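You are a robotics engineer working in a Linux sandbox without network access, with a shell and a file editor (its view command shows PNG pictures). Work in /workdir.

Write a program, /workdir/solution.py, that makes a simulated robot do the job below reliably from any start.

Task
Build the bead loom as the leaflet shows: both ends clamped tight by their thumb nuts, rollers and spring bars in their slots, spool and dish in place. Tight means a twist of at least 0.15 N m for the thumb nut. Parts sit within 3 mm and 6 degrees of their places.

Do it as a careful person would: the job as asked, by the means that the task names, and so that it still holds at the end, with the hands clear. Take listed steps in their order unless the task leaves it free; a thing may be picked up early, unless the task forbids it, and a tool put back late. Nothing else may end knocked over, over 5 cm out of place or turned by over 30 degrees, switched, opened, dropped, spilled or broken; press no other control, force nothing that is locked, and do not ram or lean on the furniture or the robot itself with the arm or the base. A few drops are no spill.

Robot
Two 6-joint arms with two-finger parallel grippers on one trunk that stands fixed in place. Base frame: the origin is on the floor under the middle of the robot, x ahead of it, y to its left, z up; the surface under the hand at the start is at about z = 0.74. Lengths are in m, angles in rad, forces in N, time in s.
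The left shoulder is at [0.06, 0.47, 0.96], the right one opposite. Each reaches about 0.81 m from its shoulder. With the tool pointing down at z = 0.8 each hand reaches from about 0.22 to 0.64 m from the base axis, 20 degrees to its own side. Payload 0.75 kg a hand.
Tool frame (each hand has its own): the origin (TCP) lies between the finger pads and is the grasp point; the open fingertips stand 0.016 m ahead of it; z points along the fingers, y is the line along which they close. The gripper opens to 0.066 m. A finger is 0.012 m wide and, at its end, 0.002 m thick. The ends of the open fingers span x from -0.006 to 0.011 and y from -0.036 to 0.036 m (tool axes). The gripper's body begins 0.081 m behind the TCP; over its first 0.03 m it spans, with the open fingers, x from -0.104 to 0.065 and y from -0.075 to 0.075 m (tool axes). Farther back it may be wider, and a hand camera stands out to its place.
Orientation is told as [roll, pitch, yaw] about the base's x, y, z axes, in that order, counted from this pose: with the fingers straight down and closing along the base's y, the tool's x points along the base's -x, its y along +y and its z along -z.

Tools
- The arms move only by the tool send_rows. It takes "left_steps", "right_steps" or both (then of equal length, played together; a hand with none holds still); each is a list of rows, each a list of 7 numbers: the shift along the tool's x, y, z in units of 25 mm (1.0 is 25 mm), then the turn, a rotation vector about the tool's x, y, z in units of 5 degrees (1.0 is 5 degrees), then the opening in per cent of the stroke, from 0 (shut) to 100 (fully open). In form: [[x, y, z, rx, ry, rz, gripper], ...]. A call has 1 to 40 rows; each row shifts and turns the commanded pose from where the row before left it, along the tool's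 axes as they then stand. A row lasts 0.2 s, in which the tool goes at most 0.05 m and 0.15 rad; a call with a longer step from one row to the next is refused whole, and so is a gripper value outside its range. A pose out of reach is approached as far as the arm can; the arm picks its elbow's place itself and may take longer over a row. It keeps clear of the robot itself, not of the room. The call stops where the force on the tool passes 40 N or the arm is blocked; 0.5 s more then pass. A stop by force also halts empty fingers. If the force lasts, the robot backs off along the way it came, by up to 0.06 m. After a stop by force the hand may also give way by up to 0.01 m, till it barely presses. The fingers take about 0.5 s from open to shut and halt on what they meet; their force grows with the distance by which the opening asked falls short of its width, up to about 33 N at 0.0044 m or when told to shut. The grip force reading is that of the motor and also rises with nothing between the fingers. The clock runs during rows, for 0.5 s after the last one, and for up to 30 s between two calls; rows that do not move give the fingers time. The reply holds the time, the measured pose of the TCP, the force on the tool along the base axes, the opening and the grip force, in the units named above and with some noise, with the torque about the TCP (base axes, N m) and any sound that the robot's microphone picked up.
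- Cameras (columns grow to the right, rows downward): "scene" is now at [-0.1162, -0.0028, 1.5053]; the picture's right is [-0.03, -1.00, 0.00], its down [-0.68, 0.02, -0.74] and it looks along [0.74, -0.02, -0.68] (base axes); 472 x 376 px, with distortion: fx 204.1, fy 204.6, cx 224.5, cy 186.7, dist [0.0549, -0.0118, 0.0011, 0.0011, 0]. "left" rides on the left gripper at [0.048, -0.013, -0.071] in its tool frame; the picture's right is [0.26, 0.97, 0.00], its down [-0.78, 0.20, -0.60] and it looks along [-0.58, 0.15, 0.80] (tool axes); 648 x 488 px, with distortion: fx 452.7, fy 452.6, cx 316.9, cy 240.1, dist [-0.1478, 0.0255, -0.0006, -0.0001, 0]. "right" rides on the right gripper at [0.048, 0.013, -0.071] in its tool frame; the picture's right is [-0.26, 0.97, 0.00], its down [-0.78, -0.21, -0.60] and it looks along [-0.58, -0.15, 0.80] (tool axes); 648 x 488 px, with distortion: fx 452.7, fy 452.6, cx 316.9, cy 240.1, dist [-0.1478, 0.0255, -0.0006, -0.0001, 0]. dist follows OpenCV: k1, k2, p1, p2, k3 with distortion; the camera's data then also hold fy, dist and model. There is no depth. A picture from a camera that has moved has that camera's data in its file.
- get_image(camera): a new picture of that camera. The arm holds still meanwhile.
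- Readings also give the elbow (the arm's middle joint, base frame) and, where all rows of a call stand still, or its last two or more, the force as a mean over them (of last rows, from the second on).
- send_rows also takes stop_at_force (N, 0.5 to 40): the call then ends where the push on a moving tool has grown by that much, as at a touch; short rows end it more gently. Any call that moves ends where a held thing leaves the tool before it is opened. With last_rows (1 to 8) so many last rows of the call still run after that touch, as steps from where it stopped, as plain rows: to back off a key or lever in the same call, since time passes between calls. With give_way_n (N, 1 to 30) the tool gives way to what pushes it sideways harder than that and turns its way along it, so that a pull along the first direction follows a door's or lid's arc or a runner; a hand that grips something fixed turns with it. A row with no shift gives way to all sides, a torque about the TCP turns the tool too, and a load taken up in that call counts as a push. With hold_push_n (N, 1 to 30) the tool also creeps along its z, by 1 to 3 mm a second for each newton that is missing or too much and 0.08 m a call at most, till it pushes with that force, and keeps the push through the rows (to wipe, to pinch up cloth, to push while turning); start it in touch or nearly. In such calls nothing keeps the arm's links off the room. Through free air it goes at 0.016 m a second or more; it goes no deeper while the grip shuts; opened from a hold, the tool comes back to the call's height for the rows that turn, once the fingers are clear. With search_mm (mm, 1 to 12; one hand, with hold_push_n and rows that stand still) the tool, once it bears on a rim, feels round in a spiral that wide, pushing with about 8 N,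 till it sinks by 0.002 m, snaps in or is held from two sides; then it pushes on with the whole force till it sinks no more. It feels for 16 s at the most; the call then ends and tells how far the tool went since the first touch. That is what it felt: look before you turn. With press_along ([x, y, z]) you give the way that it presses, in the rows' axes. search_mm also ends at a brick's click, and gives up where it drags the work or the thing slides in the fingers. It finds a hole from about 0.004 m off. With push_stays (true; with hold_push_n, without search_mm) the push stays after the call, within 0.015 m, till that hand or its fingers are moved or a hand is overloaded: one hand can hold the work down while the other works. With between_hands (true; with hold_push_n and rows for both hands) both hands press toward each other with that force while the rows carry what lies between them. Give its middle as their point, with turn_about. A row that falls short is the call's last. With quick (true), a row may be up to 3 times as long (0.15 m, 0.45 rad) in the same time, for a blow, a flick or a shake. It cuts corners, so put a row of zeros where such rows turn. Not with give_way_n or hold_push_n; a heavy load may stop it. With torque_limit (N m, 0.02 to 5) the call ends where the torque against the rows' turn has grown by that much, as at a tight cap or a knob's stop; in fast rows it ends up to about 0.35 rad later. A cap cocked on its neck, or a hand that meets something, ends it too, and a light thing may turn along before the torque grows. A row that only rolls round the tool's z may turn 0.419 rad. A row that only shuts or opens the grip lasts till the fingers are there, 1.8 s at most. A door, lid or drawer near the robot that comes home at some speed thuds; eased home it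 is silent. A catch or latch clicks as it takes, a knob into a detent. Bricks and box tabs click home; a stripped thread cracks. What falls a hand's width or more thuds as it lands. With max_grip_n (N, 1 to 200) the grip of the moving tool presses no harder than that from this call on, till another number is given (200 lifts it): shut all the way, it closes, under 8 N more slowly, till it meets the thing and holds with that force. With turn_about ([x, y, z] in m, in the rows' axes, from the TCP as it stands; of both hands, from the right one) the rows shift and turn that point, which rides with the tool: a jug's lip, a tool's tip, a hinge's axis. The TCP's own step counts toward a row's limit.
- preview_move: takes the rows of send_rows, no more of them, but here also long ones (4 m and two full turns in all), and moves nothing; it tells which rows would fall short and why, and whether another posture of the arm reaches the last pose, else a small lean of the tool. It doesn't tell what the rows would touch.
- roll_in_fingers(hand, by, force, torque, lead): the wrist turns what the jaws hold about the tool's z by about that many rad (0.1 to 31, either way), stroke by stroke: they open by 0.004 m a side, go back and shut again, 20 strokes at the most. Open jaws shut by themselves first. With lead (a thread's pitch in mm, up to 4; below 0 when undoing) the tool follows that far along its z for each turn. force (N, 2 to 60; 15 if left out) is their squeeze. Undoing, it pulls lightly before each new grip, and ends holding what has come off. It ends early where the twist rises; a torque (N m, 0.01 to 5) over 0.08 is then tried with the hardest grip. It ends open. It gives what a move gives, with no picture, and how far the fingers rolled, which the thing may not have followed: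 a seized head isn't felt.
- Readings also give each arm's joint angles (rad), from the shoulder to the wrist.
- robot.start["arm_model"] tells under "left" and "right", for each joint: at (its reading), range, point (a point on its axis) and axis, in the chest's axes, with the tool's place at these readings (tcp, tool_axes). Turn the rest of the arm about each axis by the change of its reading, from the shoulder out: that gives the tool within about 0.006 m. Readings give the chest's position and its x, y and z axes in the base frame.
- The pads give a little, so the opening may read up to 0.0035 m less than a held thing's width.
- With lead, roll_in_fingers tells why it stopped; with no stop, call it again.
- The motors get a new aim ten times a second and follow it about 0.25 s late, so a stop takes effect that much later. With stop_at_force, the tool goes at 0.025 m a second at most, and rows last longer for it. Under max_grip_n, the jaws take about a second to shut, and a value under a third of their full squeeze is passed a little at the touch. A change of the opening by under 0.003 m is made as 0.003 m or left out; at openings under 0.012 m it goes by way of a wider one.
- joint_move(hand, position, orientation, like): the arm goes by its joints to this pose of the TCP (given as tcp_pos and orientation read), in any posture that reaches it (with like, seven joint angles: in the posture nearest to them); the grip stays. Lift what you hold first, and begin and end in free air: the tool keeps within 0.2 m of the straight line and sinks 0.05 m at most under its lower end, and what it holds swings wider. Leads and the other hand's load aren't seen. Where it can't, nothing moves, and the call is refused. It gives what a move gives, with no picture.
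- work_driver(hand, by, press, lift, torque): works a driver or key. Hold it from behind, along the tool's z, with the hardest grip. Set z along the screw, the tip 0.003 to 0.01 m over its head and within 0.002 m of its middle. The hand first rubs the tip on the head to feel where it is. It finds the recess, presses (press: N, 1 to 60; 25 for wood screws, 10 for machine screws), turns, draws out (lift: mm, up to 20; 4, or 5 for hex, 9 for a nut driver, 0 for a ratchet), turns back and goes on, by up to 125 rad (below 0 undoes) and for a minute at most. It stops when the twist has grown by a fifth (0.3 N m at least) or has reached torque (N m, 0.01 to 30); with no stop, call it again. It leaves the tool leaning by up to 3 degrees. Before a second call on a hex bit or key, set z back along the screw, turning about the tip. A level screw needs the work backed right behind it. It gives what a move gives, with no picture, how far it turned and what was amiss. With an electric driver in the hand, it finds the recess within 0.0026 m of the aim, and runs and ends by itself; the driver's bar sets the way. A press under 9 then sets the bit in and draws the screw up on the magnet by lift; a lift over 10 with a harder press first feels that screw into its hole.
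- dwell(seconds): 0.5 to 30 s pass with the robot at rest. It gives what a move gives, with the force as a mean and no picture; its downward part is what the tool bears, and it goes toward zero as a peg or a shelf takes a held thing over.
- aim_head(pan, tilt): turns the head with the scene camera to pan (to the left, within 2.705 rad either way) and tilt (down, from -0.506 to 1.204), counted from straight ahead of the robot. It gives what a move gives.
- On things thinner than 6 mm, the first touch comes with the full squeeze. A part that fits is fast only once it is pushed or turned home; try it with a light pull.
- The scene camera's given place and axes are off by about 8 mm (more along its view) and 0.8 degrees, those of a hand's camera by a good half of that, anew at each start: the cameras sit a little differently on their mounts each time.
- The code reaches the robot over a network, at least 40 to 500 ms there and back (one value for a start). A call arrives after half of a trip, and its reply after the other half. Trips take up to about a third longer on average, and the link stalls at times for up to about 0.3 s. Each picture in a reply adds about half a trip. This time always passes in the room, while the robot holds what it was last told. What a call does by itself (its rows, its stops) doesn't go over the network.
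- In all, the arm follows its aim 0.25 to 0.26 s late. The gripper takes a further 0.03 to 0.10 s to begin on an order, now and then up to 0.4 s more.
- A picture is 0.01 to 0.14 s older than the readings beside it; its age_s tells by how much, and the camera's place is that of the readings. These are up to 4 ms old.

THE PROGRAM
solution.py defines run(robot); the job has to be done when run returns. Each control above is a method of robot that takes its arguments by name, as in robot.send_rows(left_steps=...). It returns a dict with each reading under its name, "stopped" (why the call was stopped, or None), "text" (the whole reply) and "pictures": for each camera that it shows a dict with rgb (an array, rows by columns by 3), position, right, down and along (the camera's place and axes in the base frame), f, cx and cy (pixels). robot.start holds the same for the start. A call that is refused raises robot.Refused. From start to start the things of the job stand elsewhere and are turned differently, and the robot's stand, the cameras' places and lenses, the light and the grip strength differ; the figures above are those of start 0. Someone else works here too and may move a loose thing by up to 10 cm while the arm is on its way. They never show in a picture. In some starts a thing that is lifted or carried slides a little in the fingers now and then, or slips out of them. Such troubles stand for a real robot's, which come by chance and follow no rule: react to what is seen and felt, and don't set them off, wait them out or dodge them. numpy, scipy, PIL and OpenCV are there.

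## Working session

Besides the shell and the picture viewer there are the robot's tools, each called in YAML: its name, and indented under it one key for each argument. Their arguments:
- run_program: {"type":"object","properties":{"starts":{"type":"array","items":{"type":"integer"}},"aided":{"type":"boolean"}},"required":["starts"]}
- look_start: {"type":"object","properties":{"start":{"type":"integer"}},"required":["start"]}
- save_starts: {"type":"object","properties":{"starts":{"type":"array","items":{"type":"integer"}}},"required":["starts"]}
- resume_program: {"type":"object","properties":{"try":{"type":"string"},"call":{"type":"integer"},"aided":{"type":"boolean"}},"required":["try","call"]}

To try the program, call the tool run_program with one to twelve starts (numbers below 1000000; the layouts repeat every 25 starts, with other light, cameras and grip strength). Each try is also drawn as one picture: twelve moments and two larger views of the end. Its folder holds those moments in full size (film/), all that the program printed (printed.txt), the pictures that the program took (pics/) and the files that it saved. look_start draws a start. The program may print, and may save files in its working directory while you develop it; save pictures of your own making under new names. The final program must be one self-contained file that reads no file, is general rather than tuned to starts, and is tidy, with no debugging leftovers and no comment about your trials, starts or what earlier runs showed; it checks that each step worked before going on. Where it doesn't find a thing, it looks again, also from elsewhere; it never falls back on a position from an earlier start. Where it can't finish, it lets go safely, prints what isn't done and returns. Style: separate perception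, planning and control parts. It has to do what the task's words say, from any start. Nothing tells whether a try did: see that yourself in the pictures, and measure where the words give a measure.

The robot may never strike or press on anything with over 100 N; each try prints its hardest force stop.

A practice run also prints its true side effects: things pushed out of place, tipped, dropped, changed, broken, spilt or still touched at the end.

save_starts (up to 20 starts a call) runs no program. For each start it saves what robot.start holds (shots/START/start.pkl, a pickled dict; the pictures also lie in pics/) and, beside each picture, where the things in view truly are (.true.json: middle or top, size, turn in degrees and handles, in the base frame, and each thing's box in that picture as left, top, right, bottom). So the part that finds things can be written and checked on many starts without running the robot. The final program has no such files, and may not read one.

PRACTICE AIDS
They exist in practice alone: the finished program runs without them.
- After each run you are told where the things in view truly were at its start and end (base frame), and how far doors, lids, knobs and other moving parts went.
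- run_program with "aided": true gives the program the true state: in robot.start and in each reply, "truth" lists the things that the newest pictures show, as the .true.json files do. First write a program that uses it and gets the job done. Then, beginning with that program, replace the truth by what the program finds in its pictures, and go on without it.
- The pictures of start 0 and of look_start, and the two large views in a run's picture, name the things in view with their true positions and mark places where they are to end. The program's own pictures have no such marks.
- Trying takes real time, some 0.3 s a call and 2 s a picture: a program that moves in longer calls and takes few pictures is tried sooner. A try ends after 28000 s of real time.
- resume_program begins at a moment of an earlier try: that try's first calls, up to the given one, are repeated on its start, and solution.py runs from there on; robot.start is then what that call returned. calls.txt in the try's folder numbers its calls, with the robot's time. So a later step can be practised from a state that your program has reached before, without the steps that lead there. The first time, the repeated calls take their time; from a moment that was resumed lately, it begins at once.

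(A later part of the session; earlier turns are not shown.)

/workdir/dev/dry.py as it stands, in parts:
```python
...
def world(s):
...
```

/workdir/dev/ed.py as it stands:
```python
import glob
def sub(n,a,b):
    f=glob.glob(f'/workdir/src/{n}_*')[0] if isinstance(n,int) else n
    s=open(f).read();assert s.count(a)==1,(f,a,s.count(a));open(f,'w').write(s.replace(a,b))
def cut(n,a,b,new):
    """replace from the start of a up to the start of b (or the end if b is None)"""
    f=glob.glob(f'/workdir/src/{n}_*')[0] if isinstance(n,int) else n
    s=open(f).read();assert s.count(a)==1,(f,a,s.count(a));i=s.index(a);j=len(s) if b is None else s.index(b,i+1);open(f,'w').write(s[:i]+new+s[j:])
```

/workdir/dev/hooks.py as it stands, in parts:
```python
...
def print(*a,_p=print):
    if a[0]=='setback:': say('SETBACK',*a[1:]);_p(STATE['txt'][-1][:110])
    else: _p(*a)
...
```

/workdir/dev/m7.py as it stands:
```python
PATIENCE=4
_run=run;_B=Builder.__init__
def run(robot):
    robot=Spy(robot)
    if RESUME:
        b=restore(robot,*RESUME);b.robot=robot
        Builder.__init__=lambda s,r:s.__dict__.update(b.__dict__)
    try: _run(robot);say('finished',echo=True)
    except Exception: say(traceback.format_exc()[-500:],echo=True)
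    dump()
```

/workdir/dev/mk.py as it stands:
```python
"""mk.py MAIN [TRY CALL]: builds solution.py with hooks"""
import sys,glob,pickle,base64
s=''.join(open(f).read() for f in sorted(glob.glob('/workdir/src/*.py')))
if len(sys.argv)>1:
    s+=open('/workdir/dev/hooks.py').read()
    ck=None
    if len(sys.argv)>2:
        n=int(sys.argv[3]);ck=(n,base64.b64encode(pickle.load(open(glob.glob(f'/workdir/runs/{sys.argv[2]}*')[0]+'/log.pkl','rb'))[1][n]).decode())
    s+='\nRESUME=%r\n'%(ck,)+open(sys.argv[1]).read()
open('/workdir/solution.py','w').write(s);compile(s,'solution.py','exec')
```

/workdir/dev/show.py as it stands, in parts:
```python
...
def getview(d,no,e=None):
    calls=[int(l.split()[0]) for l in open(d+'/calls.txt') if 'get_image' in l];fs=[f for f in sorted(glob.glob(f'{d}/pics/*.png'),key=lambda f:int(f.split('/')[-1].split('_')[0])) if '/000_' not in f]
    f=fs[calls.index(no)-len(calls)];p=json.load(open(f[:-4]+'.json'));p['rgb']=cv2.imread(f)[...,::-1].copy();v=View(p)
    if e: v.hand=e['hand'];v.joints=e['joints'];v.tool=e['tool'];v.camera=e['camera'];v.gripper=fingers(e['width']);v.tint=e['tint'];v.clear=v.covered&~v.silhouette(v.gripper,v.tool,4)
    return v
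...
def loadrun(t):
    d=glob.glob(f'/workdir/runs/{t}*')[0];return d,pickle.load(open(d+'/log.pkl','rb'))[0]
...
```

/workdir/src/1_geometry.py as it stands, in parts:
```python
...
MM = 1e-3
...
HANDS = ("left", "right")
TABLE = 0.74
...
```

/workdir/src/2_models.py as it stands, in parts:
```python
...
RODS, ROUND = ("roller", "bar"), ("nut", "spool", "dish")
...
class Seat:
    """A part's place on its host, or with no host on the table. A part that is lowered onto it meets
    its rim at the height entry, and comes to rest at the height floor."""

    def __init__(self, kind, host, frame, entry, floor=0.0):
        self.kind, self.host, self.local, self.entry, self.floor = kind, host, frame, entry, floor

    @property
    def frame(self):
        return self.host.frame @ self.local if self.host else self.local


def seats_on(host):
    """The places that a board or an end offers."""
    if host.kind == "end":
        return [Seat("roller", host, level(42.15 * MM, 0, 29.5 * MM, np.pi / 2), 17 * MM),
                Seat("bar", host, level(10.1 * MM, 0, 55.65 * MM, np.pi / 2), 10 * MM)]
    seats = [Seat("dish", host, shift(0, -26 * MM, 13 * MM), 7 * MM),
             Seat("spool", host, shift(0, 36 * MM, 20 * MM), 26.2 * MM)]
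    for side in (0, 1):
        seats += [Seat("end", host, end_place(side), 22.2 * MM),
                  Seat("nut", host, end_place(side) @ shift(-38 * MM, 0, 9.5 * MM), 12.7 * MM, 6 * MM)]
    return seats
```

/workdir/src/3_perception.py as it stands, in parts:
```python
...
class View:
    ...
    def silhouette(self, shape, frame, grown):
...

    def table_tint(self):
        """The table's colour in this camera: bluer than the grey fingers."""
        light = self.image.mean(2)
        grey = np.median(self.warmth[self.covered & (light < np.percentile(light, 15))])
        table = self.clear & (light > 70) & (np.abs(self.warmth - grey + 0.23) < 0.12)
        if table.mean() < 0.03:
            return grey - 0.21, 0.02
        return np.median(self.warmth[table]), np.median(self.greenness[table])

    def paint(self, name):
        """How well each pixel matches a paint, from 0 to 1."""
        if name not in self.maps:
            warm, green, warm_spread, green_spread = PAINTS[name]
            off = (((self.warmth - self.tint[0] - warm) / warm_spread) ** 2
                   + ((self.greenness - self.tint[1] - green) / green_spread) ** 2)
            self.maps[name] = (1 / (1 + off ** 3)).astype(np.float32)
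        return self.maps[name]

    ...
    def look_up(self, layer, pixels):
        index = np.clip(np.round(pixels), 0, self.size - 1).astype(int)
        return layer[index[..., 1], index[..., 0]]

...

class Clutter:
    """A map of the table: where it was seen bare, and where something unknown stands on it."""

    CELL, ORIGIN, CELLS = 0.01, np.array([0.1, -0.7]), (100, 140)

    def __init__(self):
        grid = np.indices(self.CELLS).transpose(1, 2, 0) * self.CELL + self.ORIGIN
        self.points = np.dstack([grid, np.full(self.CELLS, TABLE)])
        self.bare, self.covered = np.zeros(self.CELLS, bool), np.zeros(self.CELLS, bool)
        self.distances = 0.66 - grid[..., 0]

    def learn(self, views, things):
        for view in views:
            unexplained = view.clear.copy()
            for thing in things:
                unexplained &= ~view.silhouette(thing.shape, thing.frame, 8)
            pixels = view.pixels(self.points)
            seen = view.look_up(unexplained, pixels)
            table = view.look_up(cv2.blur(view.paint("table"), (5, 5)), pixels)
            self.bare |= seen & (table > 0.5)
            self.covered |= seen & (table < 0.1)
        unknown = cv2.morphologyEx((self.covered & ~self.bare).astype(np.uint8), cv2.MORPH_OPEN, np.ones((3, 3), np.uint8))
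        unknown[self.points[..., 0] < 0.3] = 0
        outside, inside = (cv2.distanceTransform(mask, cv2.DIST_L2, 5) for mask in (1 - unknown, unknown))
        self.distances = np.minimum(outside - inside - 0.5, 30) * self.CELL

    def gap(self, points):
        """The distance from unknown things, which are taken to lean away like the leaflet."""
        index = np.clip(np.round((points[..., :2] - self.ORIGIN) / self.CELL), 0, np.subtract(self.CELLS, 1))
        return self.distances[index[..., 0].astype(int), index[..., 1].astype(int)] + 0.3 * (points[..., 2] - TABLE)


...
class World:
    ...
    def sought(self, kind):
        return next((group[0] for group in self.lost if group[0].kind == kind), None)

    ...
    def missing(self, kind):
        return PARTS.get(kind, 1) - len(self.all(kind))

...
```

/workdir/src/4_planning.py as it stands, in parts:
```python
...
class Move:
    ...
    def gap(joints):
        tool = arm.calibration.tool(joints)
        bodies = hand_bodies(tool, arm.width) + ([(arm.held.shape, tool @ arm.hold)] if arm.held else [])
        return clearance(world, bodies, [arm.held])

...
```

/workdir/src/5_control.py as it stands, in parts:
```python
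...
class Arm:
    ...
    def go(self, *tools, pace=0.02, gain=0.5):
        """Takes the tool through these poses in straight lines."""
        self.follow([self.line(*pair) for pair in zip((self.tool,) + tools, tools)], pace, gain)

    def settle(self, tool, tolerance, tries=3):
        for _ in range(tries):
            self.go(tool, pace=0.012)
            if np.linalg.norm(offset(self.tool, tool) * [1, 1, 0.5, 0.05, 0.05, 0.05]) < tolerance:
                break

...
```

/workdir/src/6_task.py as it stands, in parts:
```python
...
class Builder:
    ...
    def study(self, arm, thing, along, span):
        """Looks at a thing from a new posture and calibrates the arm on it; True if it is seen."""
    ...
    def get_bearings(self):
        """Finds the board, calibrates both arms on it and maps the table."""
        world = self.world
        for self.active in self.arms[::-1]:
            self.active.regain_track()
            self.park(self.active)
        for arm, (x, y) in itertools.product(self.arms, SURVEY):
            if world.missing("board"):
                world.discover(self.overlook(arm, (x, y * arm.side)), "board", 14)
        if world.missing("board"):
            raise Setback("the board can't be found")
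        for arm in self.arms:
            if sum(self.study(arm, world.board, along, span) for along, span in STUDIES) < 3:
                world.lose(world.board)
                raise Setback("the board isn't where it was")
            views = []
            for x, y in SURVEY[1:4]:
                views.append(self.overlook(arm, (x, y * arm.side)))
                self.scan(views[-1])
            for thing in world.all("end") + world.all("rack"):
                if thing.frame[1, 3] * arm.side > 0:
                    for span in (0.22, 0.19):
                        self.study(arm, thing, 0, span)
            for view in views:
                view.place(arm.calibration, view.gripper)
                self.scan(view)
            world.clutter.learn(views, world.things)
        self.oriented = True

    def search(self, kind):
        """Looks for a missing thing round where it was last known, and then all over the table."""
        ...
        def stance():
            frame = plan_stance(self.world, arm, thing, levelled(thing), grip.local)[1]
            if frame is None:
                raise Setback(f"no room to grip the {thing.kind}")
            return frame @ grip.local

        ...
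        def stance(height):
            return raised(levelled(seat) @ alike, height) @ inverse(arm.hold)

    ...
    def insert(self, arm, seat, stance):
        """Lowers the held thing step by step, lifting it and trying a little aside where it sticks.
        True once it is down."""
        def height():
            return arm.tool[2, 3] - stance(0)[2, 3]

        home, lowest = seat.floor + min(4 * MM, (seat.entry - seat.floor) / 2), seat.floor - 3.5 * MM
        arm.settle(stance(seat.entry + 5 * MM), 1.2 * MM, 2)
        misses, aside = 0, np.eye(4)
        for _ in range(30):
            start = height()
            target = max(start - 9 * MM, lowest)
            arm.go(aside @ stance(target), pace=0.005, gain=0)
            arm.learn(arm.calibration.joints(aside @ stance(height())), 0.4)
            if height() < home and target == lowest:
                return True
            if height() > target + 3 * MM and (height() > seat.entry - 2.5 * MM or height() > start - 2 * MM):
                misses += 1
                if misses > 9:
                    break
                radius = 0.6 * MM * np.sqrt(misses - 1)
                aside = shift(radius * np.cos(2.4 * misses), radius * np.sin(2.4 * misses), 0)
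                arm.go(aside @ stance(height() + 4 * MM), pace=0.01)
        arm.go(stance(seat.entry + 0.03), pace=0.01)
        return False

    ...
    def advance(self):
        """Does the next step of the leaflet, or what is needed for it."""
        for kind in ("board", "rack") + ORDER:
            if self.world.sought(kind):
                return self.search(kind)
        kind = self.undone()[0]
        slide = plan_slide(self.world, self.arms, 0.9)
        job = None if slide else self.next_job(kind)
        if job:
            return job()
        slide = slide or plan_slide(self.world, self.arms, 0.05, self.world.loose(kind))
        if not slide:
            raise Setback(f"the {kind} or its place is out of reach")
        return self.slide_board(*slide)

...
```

View /tmp/m.png

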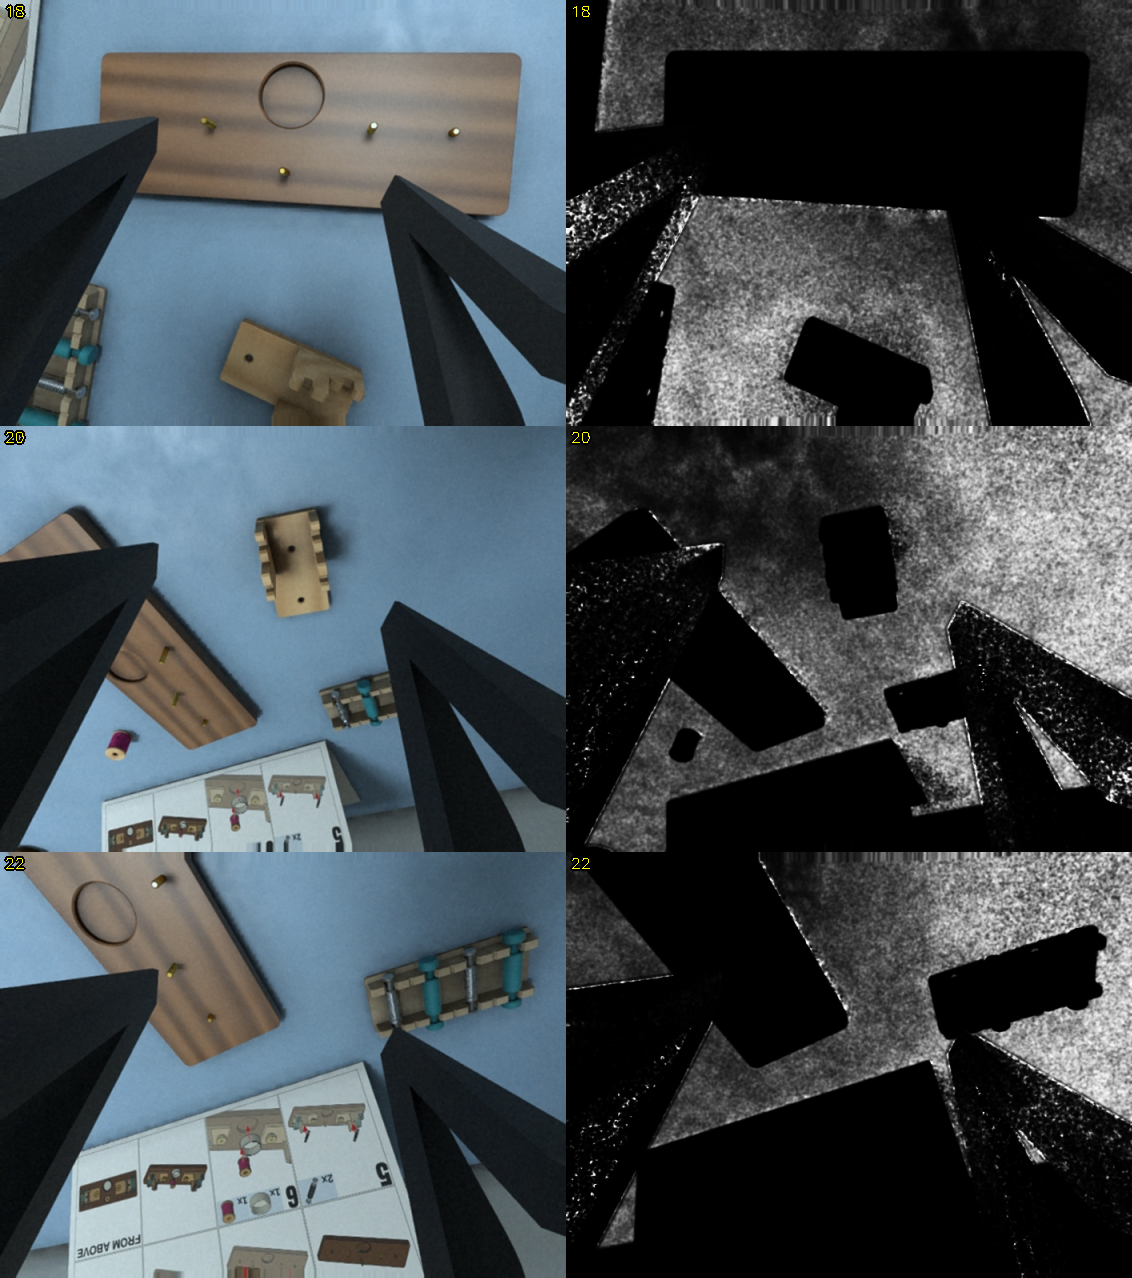

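```bash
cd /workdir/dev; cat show.py | head -20; cat > an32.py <<'EOF'
from show import *
def new(v):
    lit=v.clear&(v.image.mean(2)>60)
    table=lit&(v.warmth<np.percentile(v.warmth[lit],10)+.13)
    return np.median(v.warmth[table]),np.median(v.greenness[table])
for d in sorted(glob.glob('/workdir/runs/03[034]_*')):
    t=d.split('/')[-1]
    try: d,L=loadrun(t)
    except Exception: continue
    out=[]
    for hand in HANDS:
        E={}
        for e in L:
            if e['tag']=='fit' and e['hand']==hand and len(E)<7: E.setdefault(e['no'],e)
        V=[getview(d,no,e) for no,e in E.items()]
        o=np.array([v.table_tint() for v in V]);n=np.array([new(v) for v in V])
        out.append('%s old %s new %s spread %.2f first %.2f'%(hand[0],np.median(o,0),np.median(n,0),np.ptp(n[:,0]),n[0,0]-np.median(n[:,0]))+(' <<<' if abs(np.median(o,0)-np.median(n,0))[0]>.02 else ''))
    print(t,*out,flush=True)
EOF
timeout 550 python an32.py
```

```text
"""show.py TRY [picture numbers]: overlays of the fits"""
from lib import *
def getview(d,no,e=None):
    calls=[int(l.split()[0]) for l in open(d+'/calls.txt') if 'get_image' in l];fs=[f for f in sorted(glob.glob(f'{d}/pics/*.png'),key=lambda f:int(f.split('/')[-1].split('_')[0])) if '/000_' not in f]
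    f=fs[calls.index(no)-len(calls)];p=json.load(open(f[:-4]+'.json'));p['rgb']=cv2.imread(f)[...,::-1].copy();v=View(p)
    if e: v.hand=e['hand'];v.joints=e['joints'];v.tool=e['tool'];v.camera=e['camera'];v.gripper=fingers(e['width']);v.tint=e['tint'];v.clear=v.covered&~v.silhouette(v.gripper,v.tool,4)
    return v
def fitter_of(v,e): return Fitter(v,SHAPES[e['kind']],[(SHAPES[k],T) for k,T in e['blockers']],e['held'])
def guess_of(e): return Guess(e['guess'],e['spread'][:3],e['spread'][3:],e['axes'][:3,:3])
def loadrun(t):
    d=glob.glob(f'/workdir/runs/{t}*')[0];return d,pickle.load(open(d+'/log.pkl','rb'))[0]
if __name__=='__main__':
    d,L=loadrun(sys.argv[1]);F=[e for e in L if e['tag']=='fit'];args=sys.argv[2:];sc=1
    if args and args[0].startswith('x'): sc=float(args.pop(0)[1:])
    nos=list(map(int,args)) or sorted({e['no'] for e in F});ims=[];lab=[]
    for no in nos:
        E=[e for e in F if e['no']==no];v=getview(d,no,E[0] if E else None);im=np.uint8(np.clip(cv2.resize(v.image,None,fx=sc,fy=sc,interpolation=cv2.INTER_CUBIC),0,255))
        for e in sorted(E,key=lambda e:e['merit']):
            if e['merit']>.4 or e['merit']==max(x['merit'] for x in E if x['kind']==e['kind']):
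                v.camera=e['camera'];drawfit(v,SHAPES[e['kind']],e['frame'],im,sc,(0,255,0) if e['merit']>GOOD[e['kind']] else (255,0,0),fitter_of(v,e))
030_start23 l old [-0.11  0.02] new [-0.11  0.02] spread 0.02 first 0.00 r old [-0.25  0.01] new [-0.25  0.01] spread 0.03 first -0.01
030_start25 l old [-0.25  0.03] new [-0.25  0.03] spread 0.02 first 0.00 r old [-0.31  0.05] new [-0.31  0.05] spread 0.03 first 0.00
030_start26 l old [-0.29 -0.  ] new [-0.29 -0.  ] spread 0.03 first 0.00 r old [-0.2 -0. ] new [-0.2 -0. ] spread 0.02 first 0.00
030_start27 l old [-0.24  0.02] new [-0.24  0.02] spread 0.02 first 0.00 r old [-0.21  0.03] new [-0.21  0.03] spread 0.02 first -0.00
030_start28 l old [-0.25  0.  ] new [-0.25  0.  ] spread 0.01 first 0.00 r old [-0.27  0.01] new [-0.27  0.01] spread 0.03 first -0.00
030_start30 l old [-0.23  0.01] new [-0.23  0.01] spread 0.02 first 0.00 r old [-0.23  0.01] new [-0.23  0.01] spread 0.02 first 0.00
030_start34 l old [-0.26  0.02] new [-0.26  0.02] spread 0.03 first 0.00 r old [-0.2   0.03] new [-0.2   0.03] spread 0.02 first -0.01
030_start49 l old [-0.3   0.03] new [-0.3   0.03] spread 0.02 first 0.01 r old [-0.28  0.03] new [-0.28  0.03] spread 0.02 first 0.00
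033_start54 l old [-0.21  0.02] new [-0.21  0.02] spread 0.02 first 0.00 r old [-0.23  0.02] new [-0.23  0.02] spread 0.01 first -0.00
033_start57 l old [-0.26  0.04] new [-0.26  0.04] spread 0.02 first 0.01 r old [-0.29  0.04] new [-0.29  0.04] spread 0.02 first -0.00
033_start60 l old [-0.17  0.01] new [-0.17  0.01] spread 0.02 first 0.00 r old [-0.09  0.01] new [-0.09  0.01] spread 0.01 first 0.00
033_start61 l old [-0.2   0.01] new [-0.2   0.01] spread 0.03 first 0.00 r old [-0.19 -0.  ] new [-0.2 -0. ] spread 0.02 first -0.00
033_start62 l old [-0.22  0.01] new [-0.22  0.01] spread 0.02 first 0.00 r old [-0.21  0.01] new [-0.21  0.01] spread 0.02 first -0.01
033_start64 l old [-0.2   0.01] new [-0.2   0.01] spread 0.02 first 0.00 r old [-0.21  0.02] new [-0.21  0.02] spread 0.02 first -0.01
033_start65 l old [-0.22  0.03] new [-0.22  0.03] spread 0.01 first 0.00 r old [-0.2   0.02] new [-0.2   0.02] spread 0.02 first -0.00
033_start66 l old [-0.28  0.02] new [-0.28  0.02] spread 0.02 first 0.01 r old [-0.4   0.01] new [-0.4   0.01] spread 0.03 first 0.00
033_start67 l old [-0.21  0.02] new [-0.21  0.02] spread 0.03 first 0.00 r old [-0.26  0.01] new [-0.26  0.01] spread 0.02 first -0.00
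033_start68 l old [-0.41  0.03] new [-0.41  0.03] spread 0.01 first 0.00 r old [-0.18 -0.01] new [-0.18 -0.01] spread 0.03 first -0.02
034_start100 l old [-0.23  0.03] new [-0.23  0.03] spread 0.01 first -0.00 r old [-0.29  0.03] new [-0.29  0.03] spread 0.02 first 0.00
034_start101 l old [-0.18  0.01] new [-0.18  0.01] spread 0.03 first 0.00 r old [-0.23  0.02] new [-0.23  0.02] spread 0.02 first 0.00
034_start102 l old [-0.23  0.02] new [-0.23  0.02] spread 0.01 first 0.00 r old [-0.27  0.03] new [-0.27  0.03] spread 0.01 first -0.00
034_start103 l old [-0.14  0.01] new [-0.14  0.01] spread 0.01 first -0.00 r old [-0.07  0.01] new [-0.07  0.01] spread 0.02 first 0.00
034_start105 l old [-0.25  0.03] new [-0.25  0.03] spread 0.02 first 0.00 r old [-0.19  0.02] new [-0.19  0.02] spread 0.02 first 0.00
034_start106 l old [-0.28  0.  ] new [-0.28  0.  ] spread 0.02 first 0.01 r old [-0.26  0.01] new [-0.26  0.01] spread 0.02 first 0.00
034_start108 l old [-0.21  0.02] new [-0.2   0.02] spread 0.01 first 0.00 r old [-0.27  0.02] new [-0.27  0.02] spread 0.02 first -0.01
034_start119 l old [-0.05 -0.01] new [-0.05 -0.01] spread 0.02 first 0.00 r old [-0.22  0.02] new [-0.22  0.02] spread 0.02 first -0.01
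034_start120 l old [-0.28  0.02] new [-0.28  0.02] spread 0.03 first 0.00 r old [-0.27  0.02] new [-0.27  0.02] spread 0.02 first -0.01
034_start121 l old [-0.2   0.01] new [-0.2   0.01] spread 0.02 first 0.00 r old [-0.12 -0.  ] new [-0.12 -0.  ] spread 0.02 first -0.00
034_start122 l old [-0.45  0.05] new [-0.4   0.05] spread 0.02 first -0.02 <<< r old [-0.28  0.03] new [-0.28  0.03] spread 0.03 first -0.01
034_start123 l old [-0.28  0.01] new [-0.28  0.01] spread 0.02 first 0.00 r old [-0.29  0.02] new [-0.29  0.02] spread 0.02 first -0.00
```

```bash
cd /workdir/dev; cat > /tmp/e.py <<'EOF'
from ed import *
cut(3,'    def table_tint(self):','    def paint(self','''    def table_tint(self):
        """The table's colour in this camera: it is the bluest large thing in sight."""
        light = self.image.mean(2)
        lit = self.clear & (light >= np.percentile(light[self.clear], 25))
        table = lit & (self.warmth < np.percentile(self.warmth[lit], 10) + 0.13)
        return np.median(self.warmth[table]), np.median(self.greenness[table])

''')
cut(3,'class Clutter:','    def gap(self, points):\n        """The distance from unknown','''class Clutter:
    """A map of where things that are larger than the parts, and not of the job, stand on the table."""

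    CELL, ORIGIN, CELLS = 0.01, np.array([0.1, -0.7]), (100, 140)

    def __init__(self):
        grid = np.indices(self.CELLS).transpose(1, 2, 0) * self.CELL + self.ORIGIN
        self.points = np.dstack([grid, np.full(self.CELLS, TABLE)])
        self.distances = 0.66 - grid[..., 0]

    def learn(self, views, things):
        bare, covered = np.zeros(self.CELLS, bool), np.zeros(self.CELLS, bool)
        for view in views:
            unexplained = view.clear.copy()
            for thing in things:
                unexplained &= ~view.silhouette(thing.shape, thing.frame, 8)
            pixels = view.pixels(self.points)
            seen = view.look_up(unexplained, pixels)
            table = view.look_up(cv2.blur(view.paint("table"), (5, 5)), pixels)
            bare |= seen & (table > 0.5)
            covered |= seen & (table < 0.1) & (self.points[..., 0] > 0.3)
        unknown = cv2.morphologyEx((covered & ~bare).astype(np.uint8), cv2.MORPH_OPEN, np.ones((3, 3), np.uint8))
        _, labels, stats, _ = cv2.connectedComponentsWithStats(unknown)
        unknown[stats[labels, cv2.CC_STAT_AREA] < 150] = 0
        outside, inside = (cv2.distanceTransform(mask, cv2.DIST_L2, 5) for mask in (1 - unknown, unknown))
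        self.distances = np.minimum(outside - inside - 0.5, 30) * self.CELL

''')
sub(6,'''        for arm in self.arms:
            if sum(self.study(''','''        survey = []
        for arm in self.arms:
            if sum(self.study(''')
sub(6,'''            world.clutter.learn(views, world.things)
        self.oriented = True''','''            survey += views
        world.clutter.learn(survey, world.things)
        self.oriented = True''')
sub(6,'''            if self.world.sought(kind):
                return self.search(kind)''','''            if self.world.sought(kind) or self.world.missing(kind) and kind not in RODS:
                return self.search(kind)''')
sub(2,'''    its rim at the height entry, and comes to rest at the height floor."""

    def __init__(self, kind, host, frame, entry, floor=0.0):
        self.kind, self.host, self.local, self.entry, self.floor = kind, host, frame, entry, floor
''','''    its rim at the height entry, and comes to rest at the height floor. Below the height guided it
    slides home by itself."""

    def __init__(self, kind, host, frame, entry, floor=0.0, guided=0.0):
        self.kind, self.host, self.local = kind, host, frame
        self.entry, self.floor, self.guided = entry, floor, guided
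''')
sub(2,'20 * MM), 26.2 * MM)]','20 * MM), 26.2 * MM, guided=18 * MM)]')
sub(6,'''        True once it is down."""''','''        True once it is down, or so far in that it has to be left to settle."""''')
sub(6,'''                misses += 1
                if misses > 9:''','''                misses += 1
                if height() < seat.guided:
                    return True
                if misses > 9:''')
sub(6,'''        arm.go(stance(seat.entry + 0.03), pace=0.01)
        return False''','''        arm.go(stance(seat.entry + 0.015), pace=0.005)
        return height() < seat.entry''')
EOF
PYTHONPATH=. python /tmp/e.py; for s in 106 121 101; do grep -A22 "INSERT.*spool" ../runs/034_start$s/log.txt | awk '/RELEASE/{exit}1' | cut -c1-130; done; grep -A18 "INSERT.*nut" ../runs/034_start123/log.txt | tail -19 | cut -c1-130
```

```text
588 1365s INSERT right spool[402.6  86.1 760.3] 
589 1367s   go r [404.01  84.55 820.59] err [ 1.47 -1.74 -3.01  0.04 -0.02 -0.24] F [1.3, 2.0, 3.2] w26.9
590 1368s   go r [403.93  84.84 820.88] err [ 1.38 -1.45 -2.72 -0.12  0.04 -0.13] F [-8.1, -12.1, 1.4] w26.9
591 1369s   go r [403.86  87.85 816.37] err [ 1.32  1.56  4.48  0.41 -0.16  0.  ] F [-0.2, -0.4, 8.4] w26.9
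592 1371s   go r [401.84  85.21 816.87] err [-0.71 -1.08 -3.49 -0.46  0.28  0.15] F [3.8, 6.1, -5.6] w26.9
593 1374s   go r [402.27  85.75 807.19] err [-0.28 -0.54 -0.69 -0.12 -0.11 -0.  ] F [-4.5, -5.5, 2.9] w26.9
594 1375s   go r [402.36  85.95 803.99] err [-0.19 -0.35  5.8  -0.17 -0.09  0.  ] F [-9.0, -16.7, 11.1] w26.9
595 1376s   go r [402.66  86.54 802.88] err [ 0.11  0.25  7.9  -0.17 -0.09  0.  ] F [-10.9, -17.6, 14.2] w26.9
596 1378s   go r [402.61  86.27 802.47] err [ 0.01  0.58 -4.41  0.37 -0.13 -0.19] F [11.7, 16.7, -7.1] w26.9
597 1380s   go r [402.91  86.75 801.65] err [0.32 1.05 8.17 0.33 0.1  0.2 ] F [-11.1, -17.2, 12.3] w26.9
598 1381s   go r [402.98  87.41 800.58] err [-0.08  0.45 -5.07 -0.49  0.19 -0.05] F [-8.1, -11.2, 3.6] w26.9
599 1383s   go r [403.26  87.82 798.87] err [ 0.2   0.85  7.3  -0.33  0.13 -0.1 ] F [-1.9, -4.5, 10.7] w26.9
600 1384s   go r [402.13  86.46 806.38] err [ 0.61  0.35  3.5   0.24 -0.3   0.22] F [9.8, 13.4, -4.2] w26.9
601 1386s   go r [401.92  86.06 799.28] err [ 0.4  -0.05  1.91  0.06 -0.01 -0.3 ] F [-4.8, -7.4, 3.3] w26.9
602 1388s   go r [402.01  86.25 794.18] err [ 0.49  0.14  3.9  -0.05  0.03 -0.3 ] F [-7.9, -12.7, 6.8] w26.9
603 1389s   go r [402.01  86.35 791.38] err [ 0.49  0.23  2.48 -0.14 -0.04 -0.  ] F [-8.8, -14.8, 7.5] w26.9
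519 1160s INSERT right spool[429.2  14.6 760.5] 
520 1162s   go r [426.96  10.66 822.17] err [-1.38 -1.41 -1.92 -0.23  0.11 -0.1 ] F [-3.3, -4.3, 2.5] w26.7
521 1163s   go r [427.86  12.06 821.49] err [-0.48 -0.02 -2.6  -0.13  0.07 -0.1 ] F [-7.2, -7.5, 1.9] w26.7
522 1165s   go r [428.17  12.7  815.56] err [-0.17  0.62  3.07 -0.02 -0.07  0.35] F [-5.6, -7.1, 6.3] w26.7
523 1166s   go r [428.05  12.73 808.53] err [-0.29  0.65  1.97  0.43 -0.22  0.21] F [-0.9, -0.8, 2.4] w26.7
524 1167s   go r [428.24  13.07 804.42] err [-0.1   1.    4.89  0.22 -0.14  0.1 ] F [-7.9, -9.7, 6.6] w26.7
525 1168s   go r [428.36  12.86 803.6 ] err [ 0.02  0.79  8.19  0.21 -0.15  0.21] F [-4.2, -5.9, 8.6] w26.7
526 1170s   go r [427.8   12.56 802.99] err [-0.54  0.48 -4.62 -0.19 -0.11  0.56] F [2.6, 5.2, -10.1] w26.7
527 1173s   go r [428.15  11.98 801.59] err [-0.19 -0.1   7.6   0.09  0.02 -0.24] F [-6.1, -8.3, 9.9] w26.7
528 1174s   go r [426.61  10.85 802.76] err [-1.78 -0.63 -2.83 -0.3  -0.08  0.44] F [10.7, 11.0, -11.4] w26.7
529 1177s   go r [427.36  10.83 799.13] err [-1.04 -0.64  5.37 -0.25  0.27  0.08] F [-15.3, -16.2, 12.3] w26.7
530 1178s   go r [427.27  10.69 792.89] err [-1.12 -0.79  2.76 -0.58  0.38  0.24] F [-10.6, -12.5, 11.6] w26.7
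531 1179s   go r [427.73  11.21 792.9 ] err [-0.67 -0.27  3.51 -0.27  0.25  0.23] F [-5.9, -6.2, 9.4] w26.7
502 1273s INSERT right spool[382.4  63.1 759.3] 
503 1275s   go r [384.1   64.53 820.49] err [ 0.24 -0.02 -2.33 -0.35  0.19  0.02] F [-7.8, -12.0, 1.3] w26.8
504 1277s   go r [384.46  65.89 822.99] err [ 0.6   1.34  0.17  0.12 -0.24  0.02] F [9.3, 15.8, -3.6] w26.8
505 1279s   go r [383.58  67.19 818.52] err [-0.28  2.64  4.53  0.49 -0.04  0.08] F [-3.8, -6.1, 7.7] w26.8
506 1280s   go r [381.93  62.69 818.19] err [-1.93 -1.86 -4.33 -0.77  0.58  0.03] F [3.7, 6.0, -5.8] w26.8
507 1283s   go r [383.68  64.49 810.19] err [-0.18 -0.06  1.   -0.04 -0.09 -0.14] F [-1.8, -2.4, 2.3] w26.8
508 1284s   go r [383.73  64.68 803.88] err [-0.12  0.13  2.69 -0.08 -0.04 -0.12] F [-2.9, -4.5, 6.5] w26.8
509 1286s   go r [383.63  65.17 802.08] err [-0.23  0.62  7.2  -0.08 -0.04 -0.12] F [-5.2, -8.5, 14.0] w26.8
510 1287s   go r [383.29  63.87 804.72] err [-0.63 -0.08 -1.36  0.11  0.16  0.39] F [8.2, 14.8, -4.5] w26.8
511 1290s   go r [383.23  63.88 797.83] err [-0.68 -0.07  2.11  0.17  0.13  0.14] F [-3.9, -5.6, 6.2] w26.8
512 1291s   go r [383.3   63.77 791.93] err [-0.61 -0.18  3.1   0.08  0.2   0.05] F [-7.8, -12.2, 9.6] w26.8
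513 1292s   go r [383.3   63.97 791.83] err [-0.61  0.02  3.71  0.09  0.2  -0.01] F [-2.7, -5.2, 11.3] w26.8
271 514s INSERT right nut[349.9  30.3 769.8] 
272 515s   go r [351.13  27.45 808.67] err [-1.44 -0.38 -1.52 -0.14 -0.01  0.25] F [-7.0, -6.9, 2.4] w25.0
273 516s   go r [351.64  27.94 808.98] err [-0.93  0.11 -1.21  0.   -0.12  0.12] F [-8.8, -9.3, 2.8] w25.0
274 517s   go r [353.45  29.71 804.43] err [ 0.88  1.89  4.45  0.6   0.28 -0.28] F [-9.8, -9.7, 6.1] w25.0
275 518s   go r [353.86  27.43 807.37] err [ 1.29 -0.4  -1.06 -0.07 -0.28 -0.2 ] F [8.7, 10.5, -5.3] w25.0
276 520s   go r [353.65  27.13 804.58] err [ 1.08 -0.69  6.21  0.36 -0.05 -0.18] F [-7.7, -11.0, 10.3] w25.0
277 522s   go r [354.42  26.72 811.08] err [ 1.8  -0.5   2.5  -0.02 -0.24  0.1 ] F [5.2, 4.7, -5.7] w25.0
278 524s   go r [353.94  25.65 804.25] err [ 1.32 -1.58  2.17  0.1   0.   -0.24] F [-8.7, -10.8, 8.3] w25.0
279 525s   go r [354.95  28.22 804.31] err [ 2.32  0.99  9.06  0.42  0.2  -0.39] F [-9.3, -12.3, 14.0] w25.0
280 526s   go r [352.64  29.91 810.42] err [-0.45  1.41  2.11  0.31 -0.35 -0.02] F [8.7, 9.8, -4.0] w25.0
281 528s   go r [354.89  27.93 804.28] err [ 1.8  -0.57  2.86  0.15 -0.17 -0.15] F [-9.5, -10.0, 7.3] w25.0
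282 529s   go r [355.69  29.31 804.41] err [ 2.6   0.81  9.13  0.29  0.02 -0.26] F [-2.5, -5.8, 12.5] w25.0
283 531s   go r [351.91  28.94 806.98] err [ 0.37  1.3  -1.43  0.09 -0.19  0.58] F [11.2, 12.2, -5.3] w25.0
284 533s   go r [350.49  27.47 799.14] err [-1.06 -0.18  1.16  0.23 -0.04 -0.14] F [-1.1, -0.2, 2.0] w25.0
285 534s   go r [350.68  27.47 798.43] err [-0.87 -0.17  3.45  0.04  0.11 -0.26] F [-9.8, -12.3, 8.4] w25.0
285 534s RELEASE right nut[347.9  29.9 775.7]
287 536s   grip 37.7 -> 38.0 0.0 [350.54  26.89 798.32]
288 537s   go r [367.09  14.18 827.57] err [ 1.76  0.01  1.55 -0.04 -0.07 -0.09] F [0.6, 0.2, -5.5] w38.0
288 537s CONFIRM right nut[349.9  30.3 769.8]
```

```bash
cd /workdir; python dev/mk.py dev/m7.py
```

```text
(no output)
```

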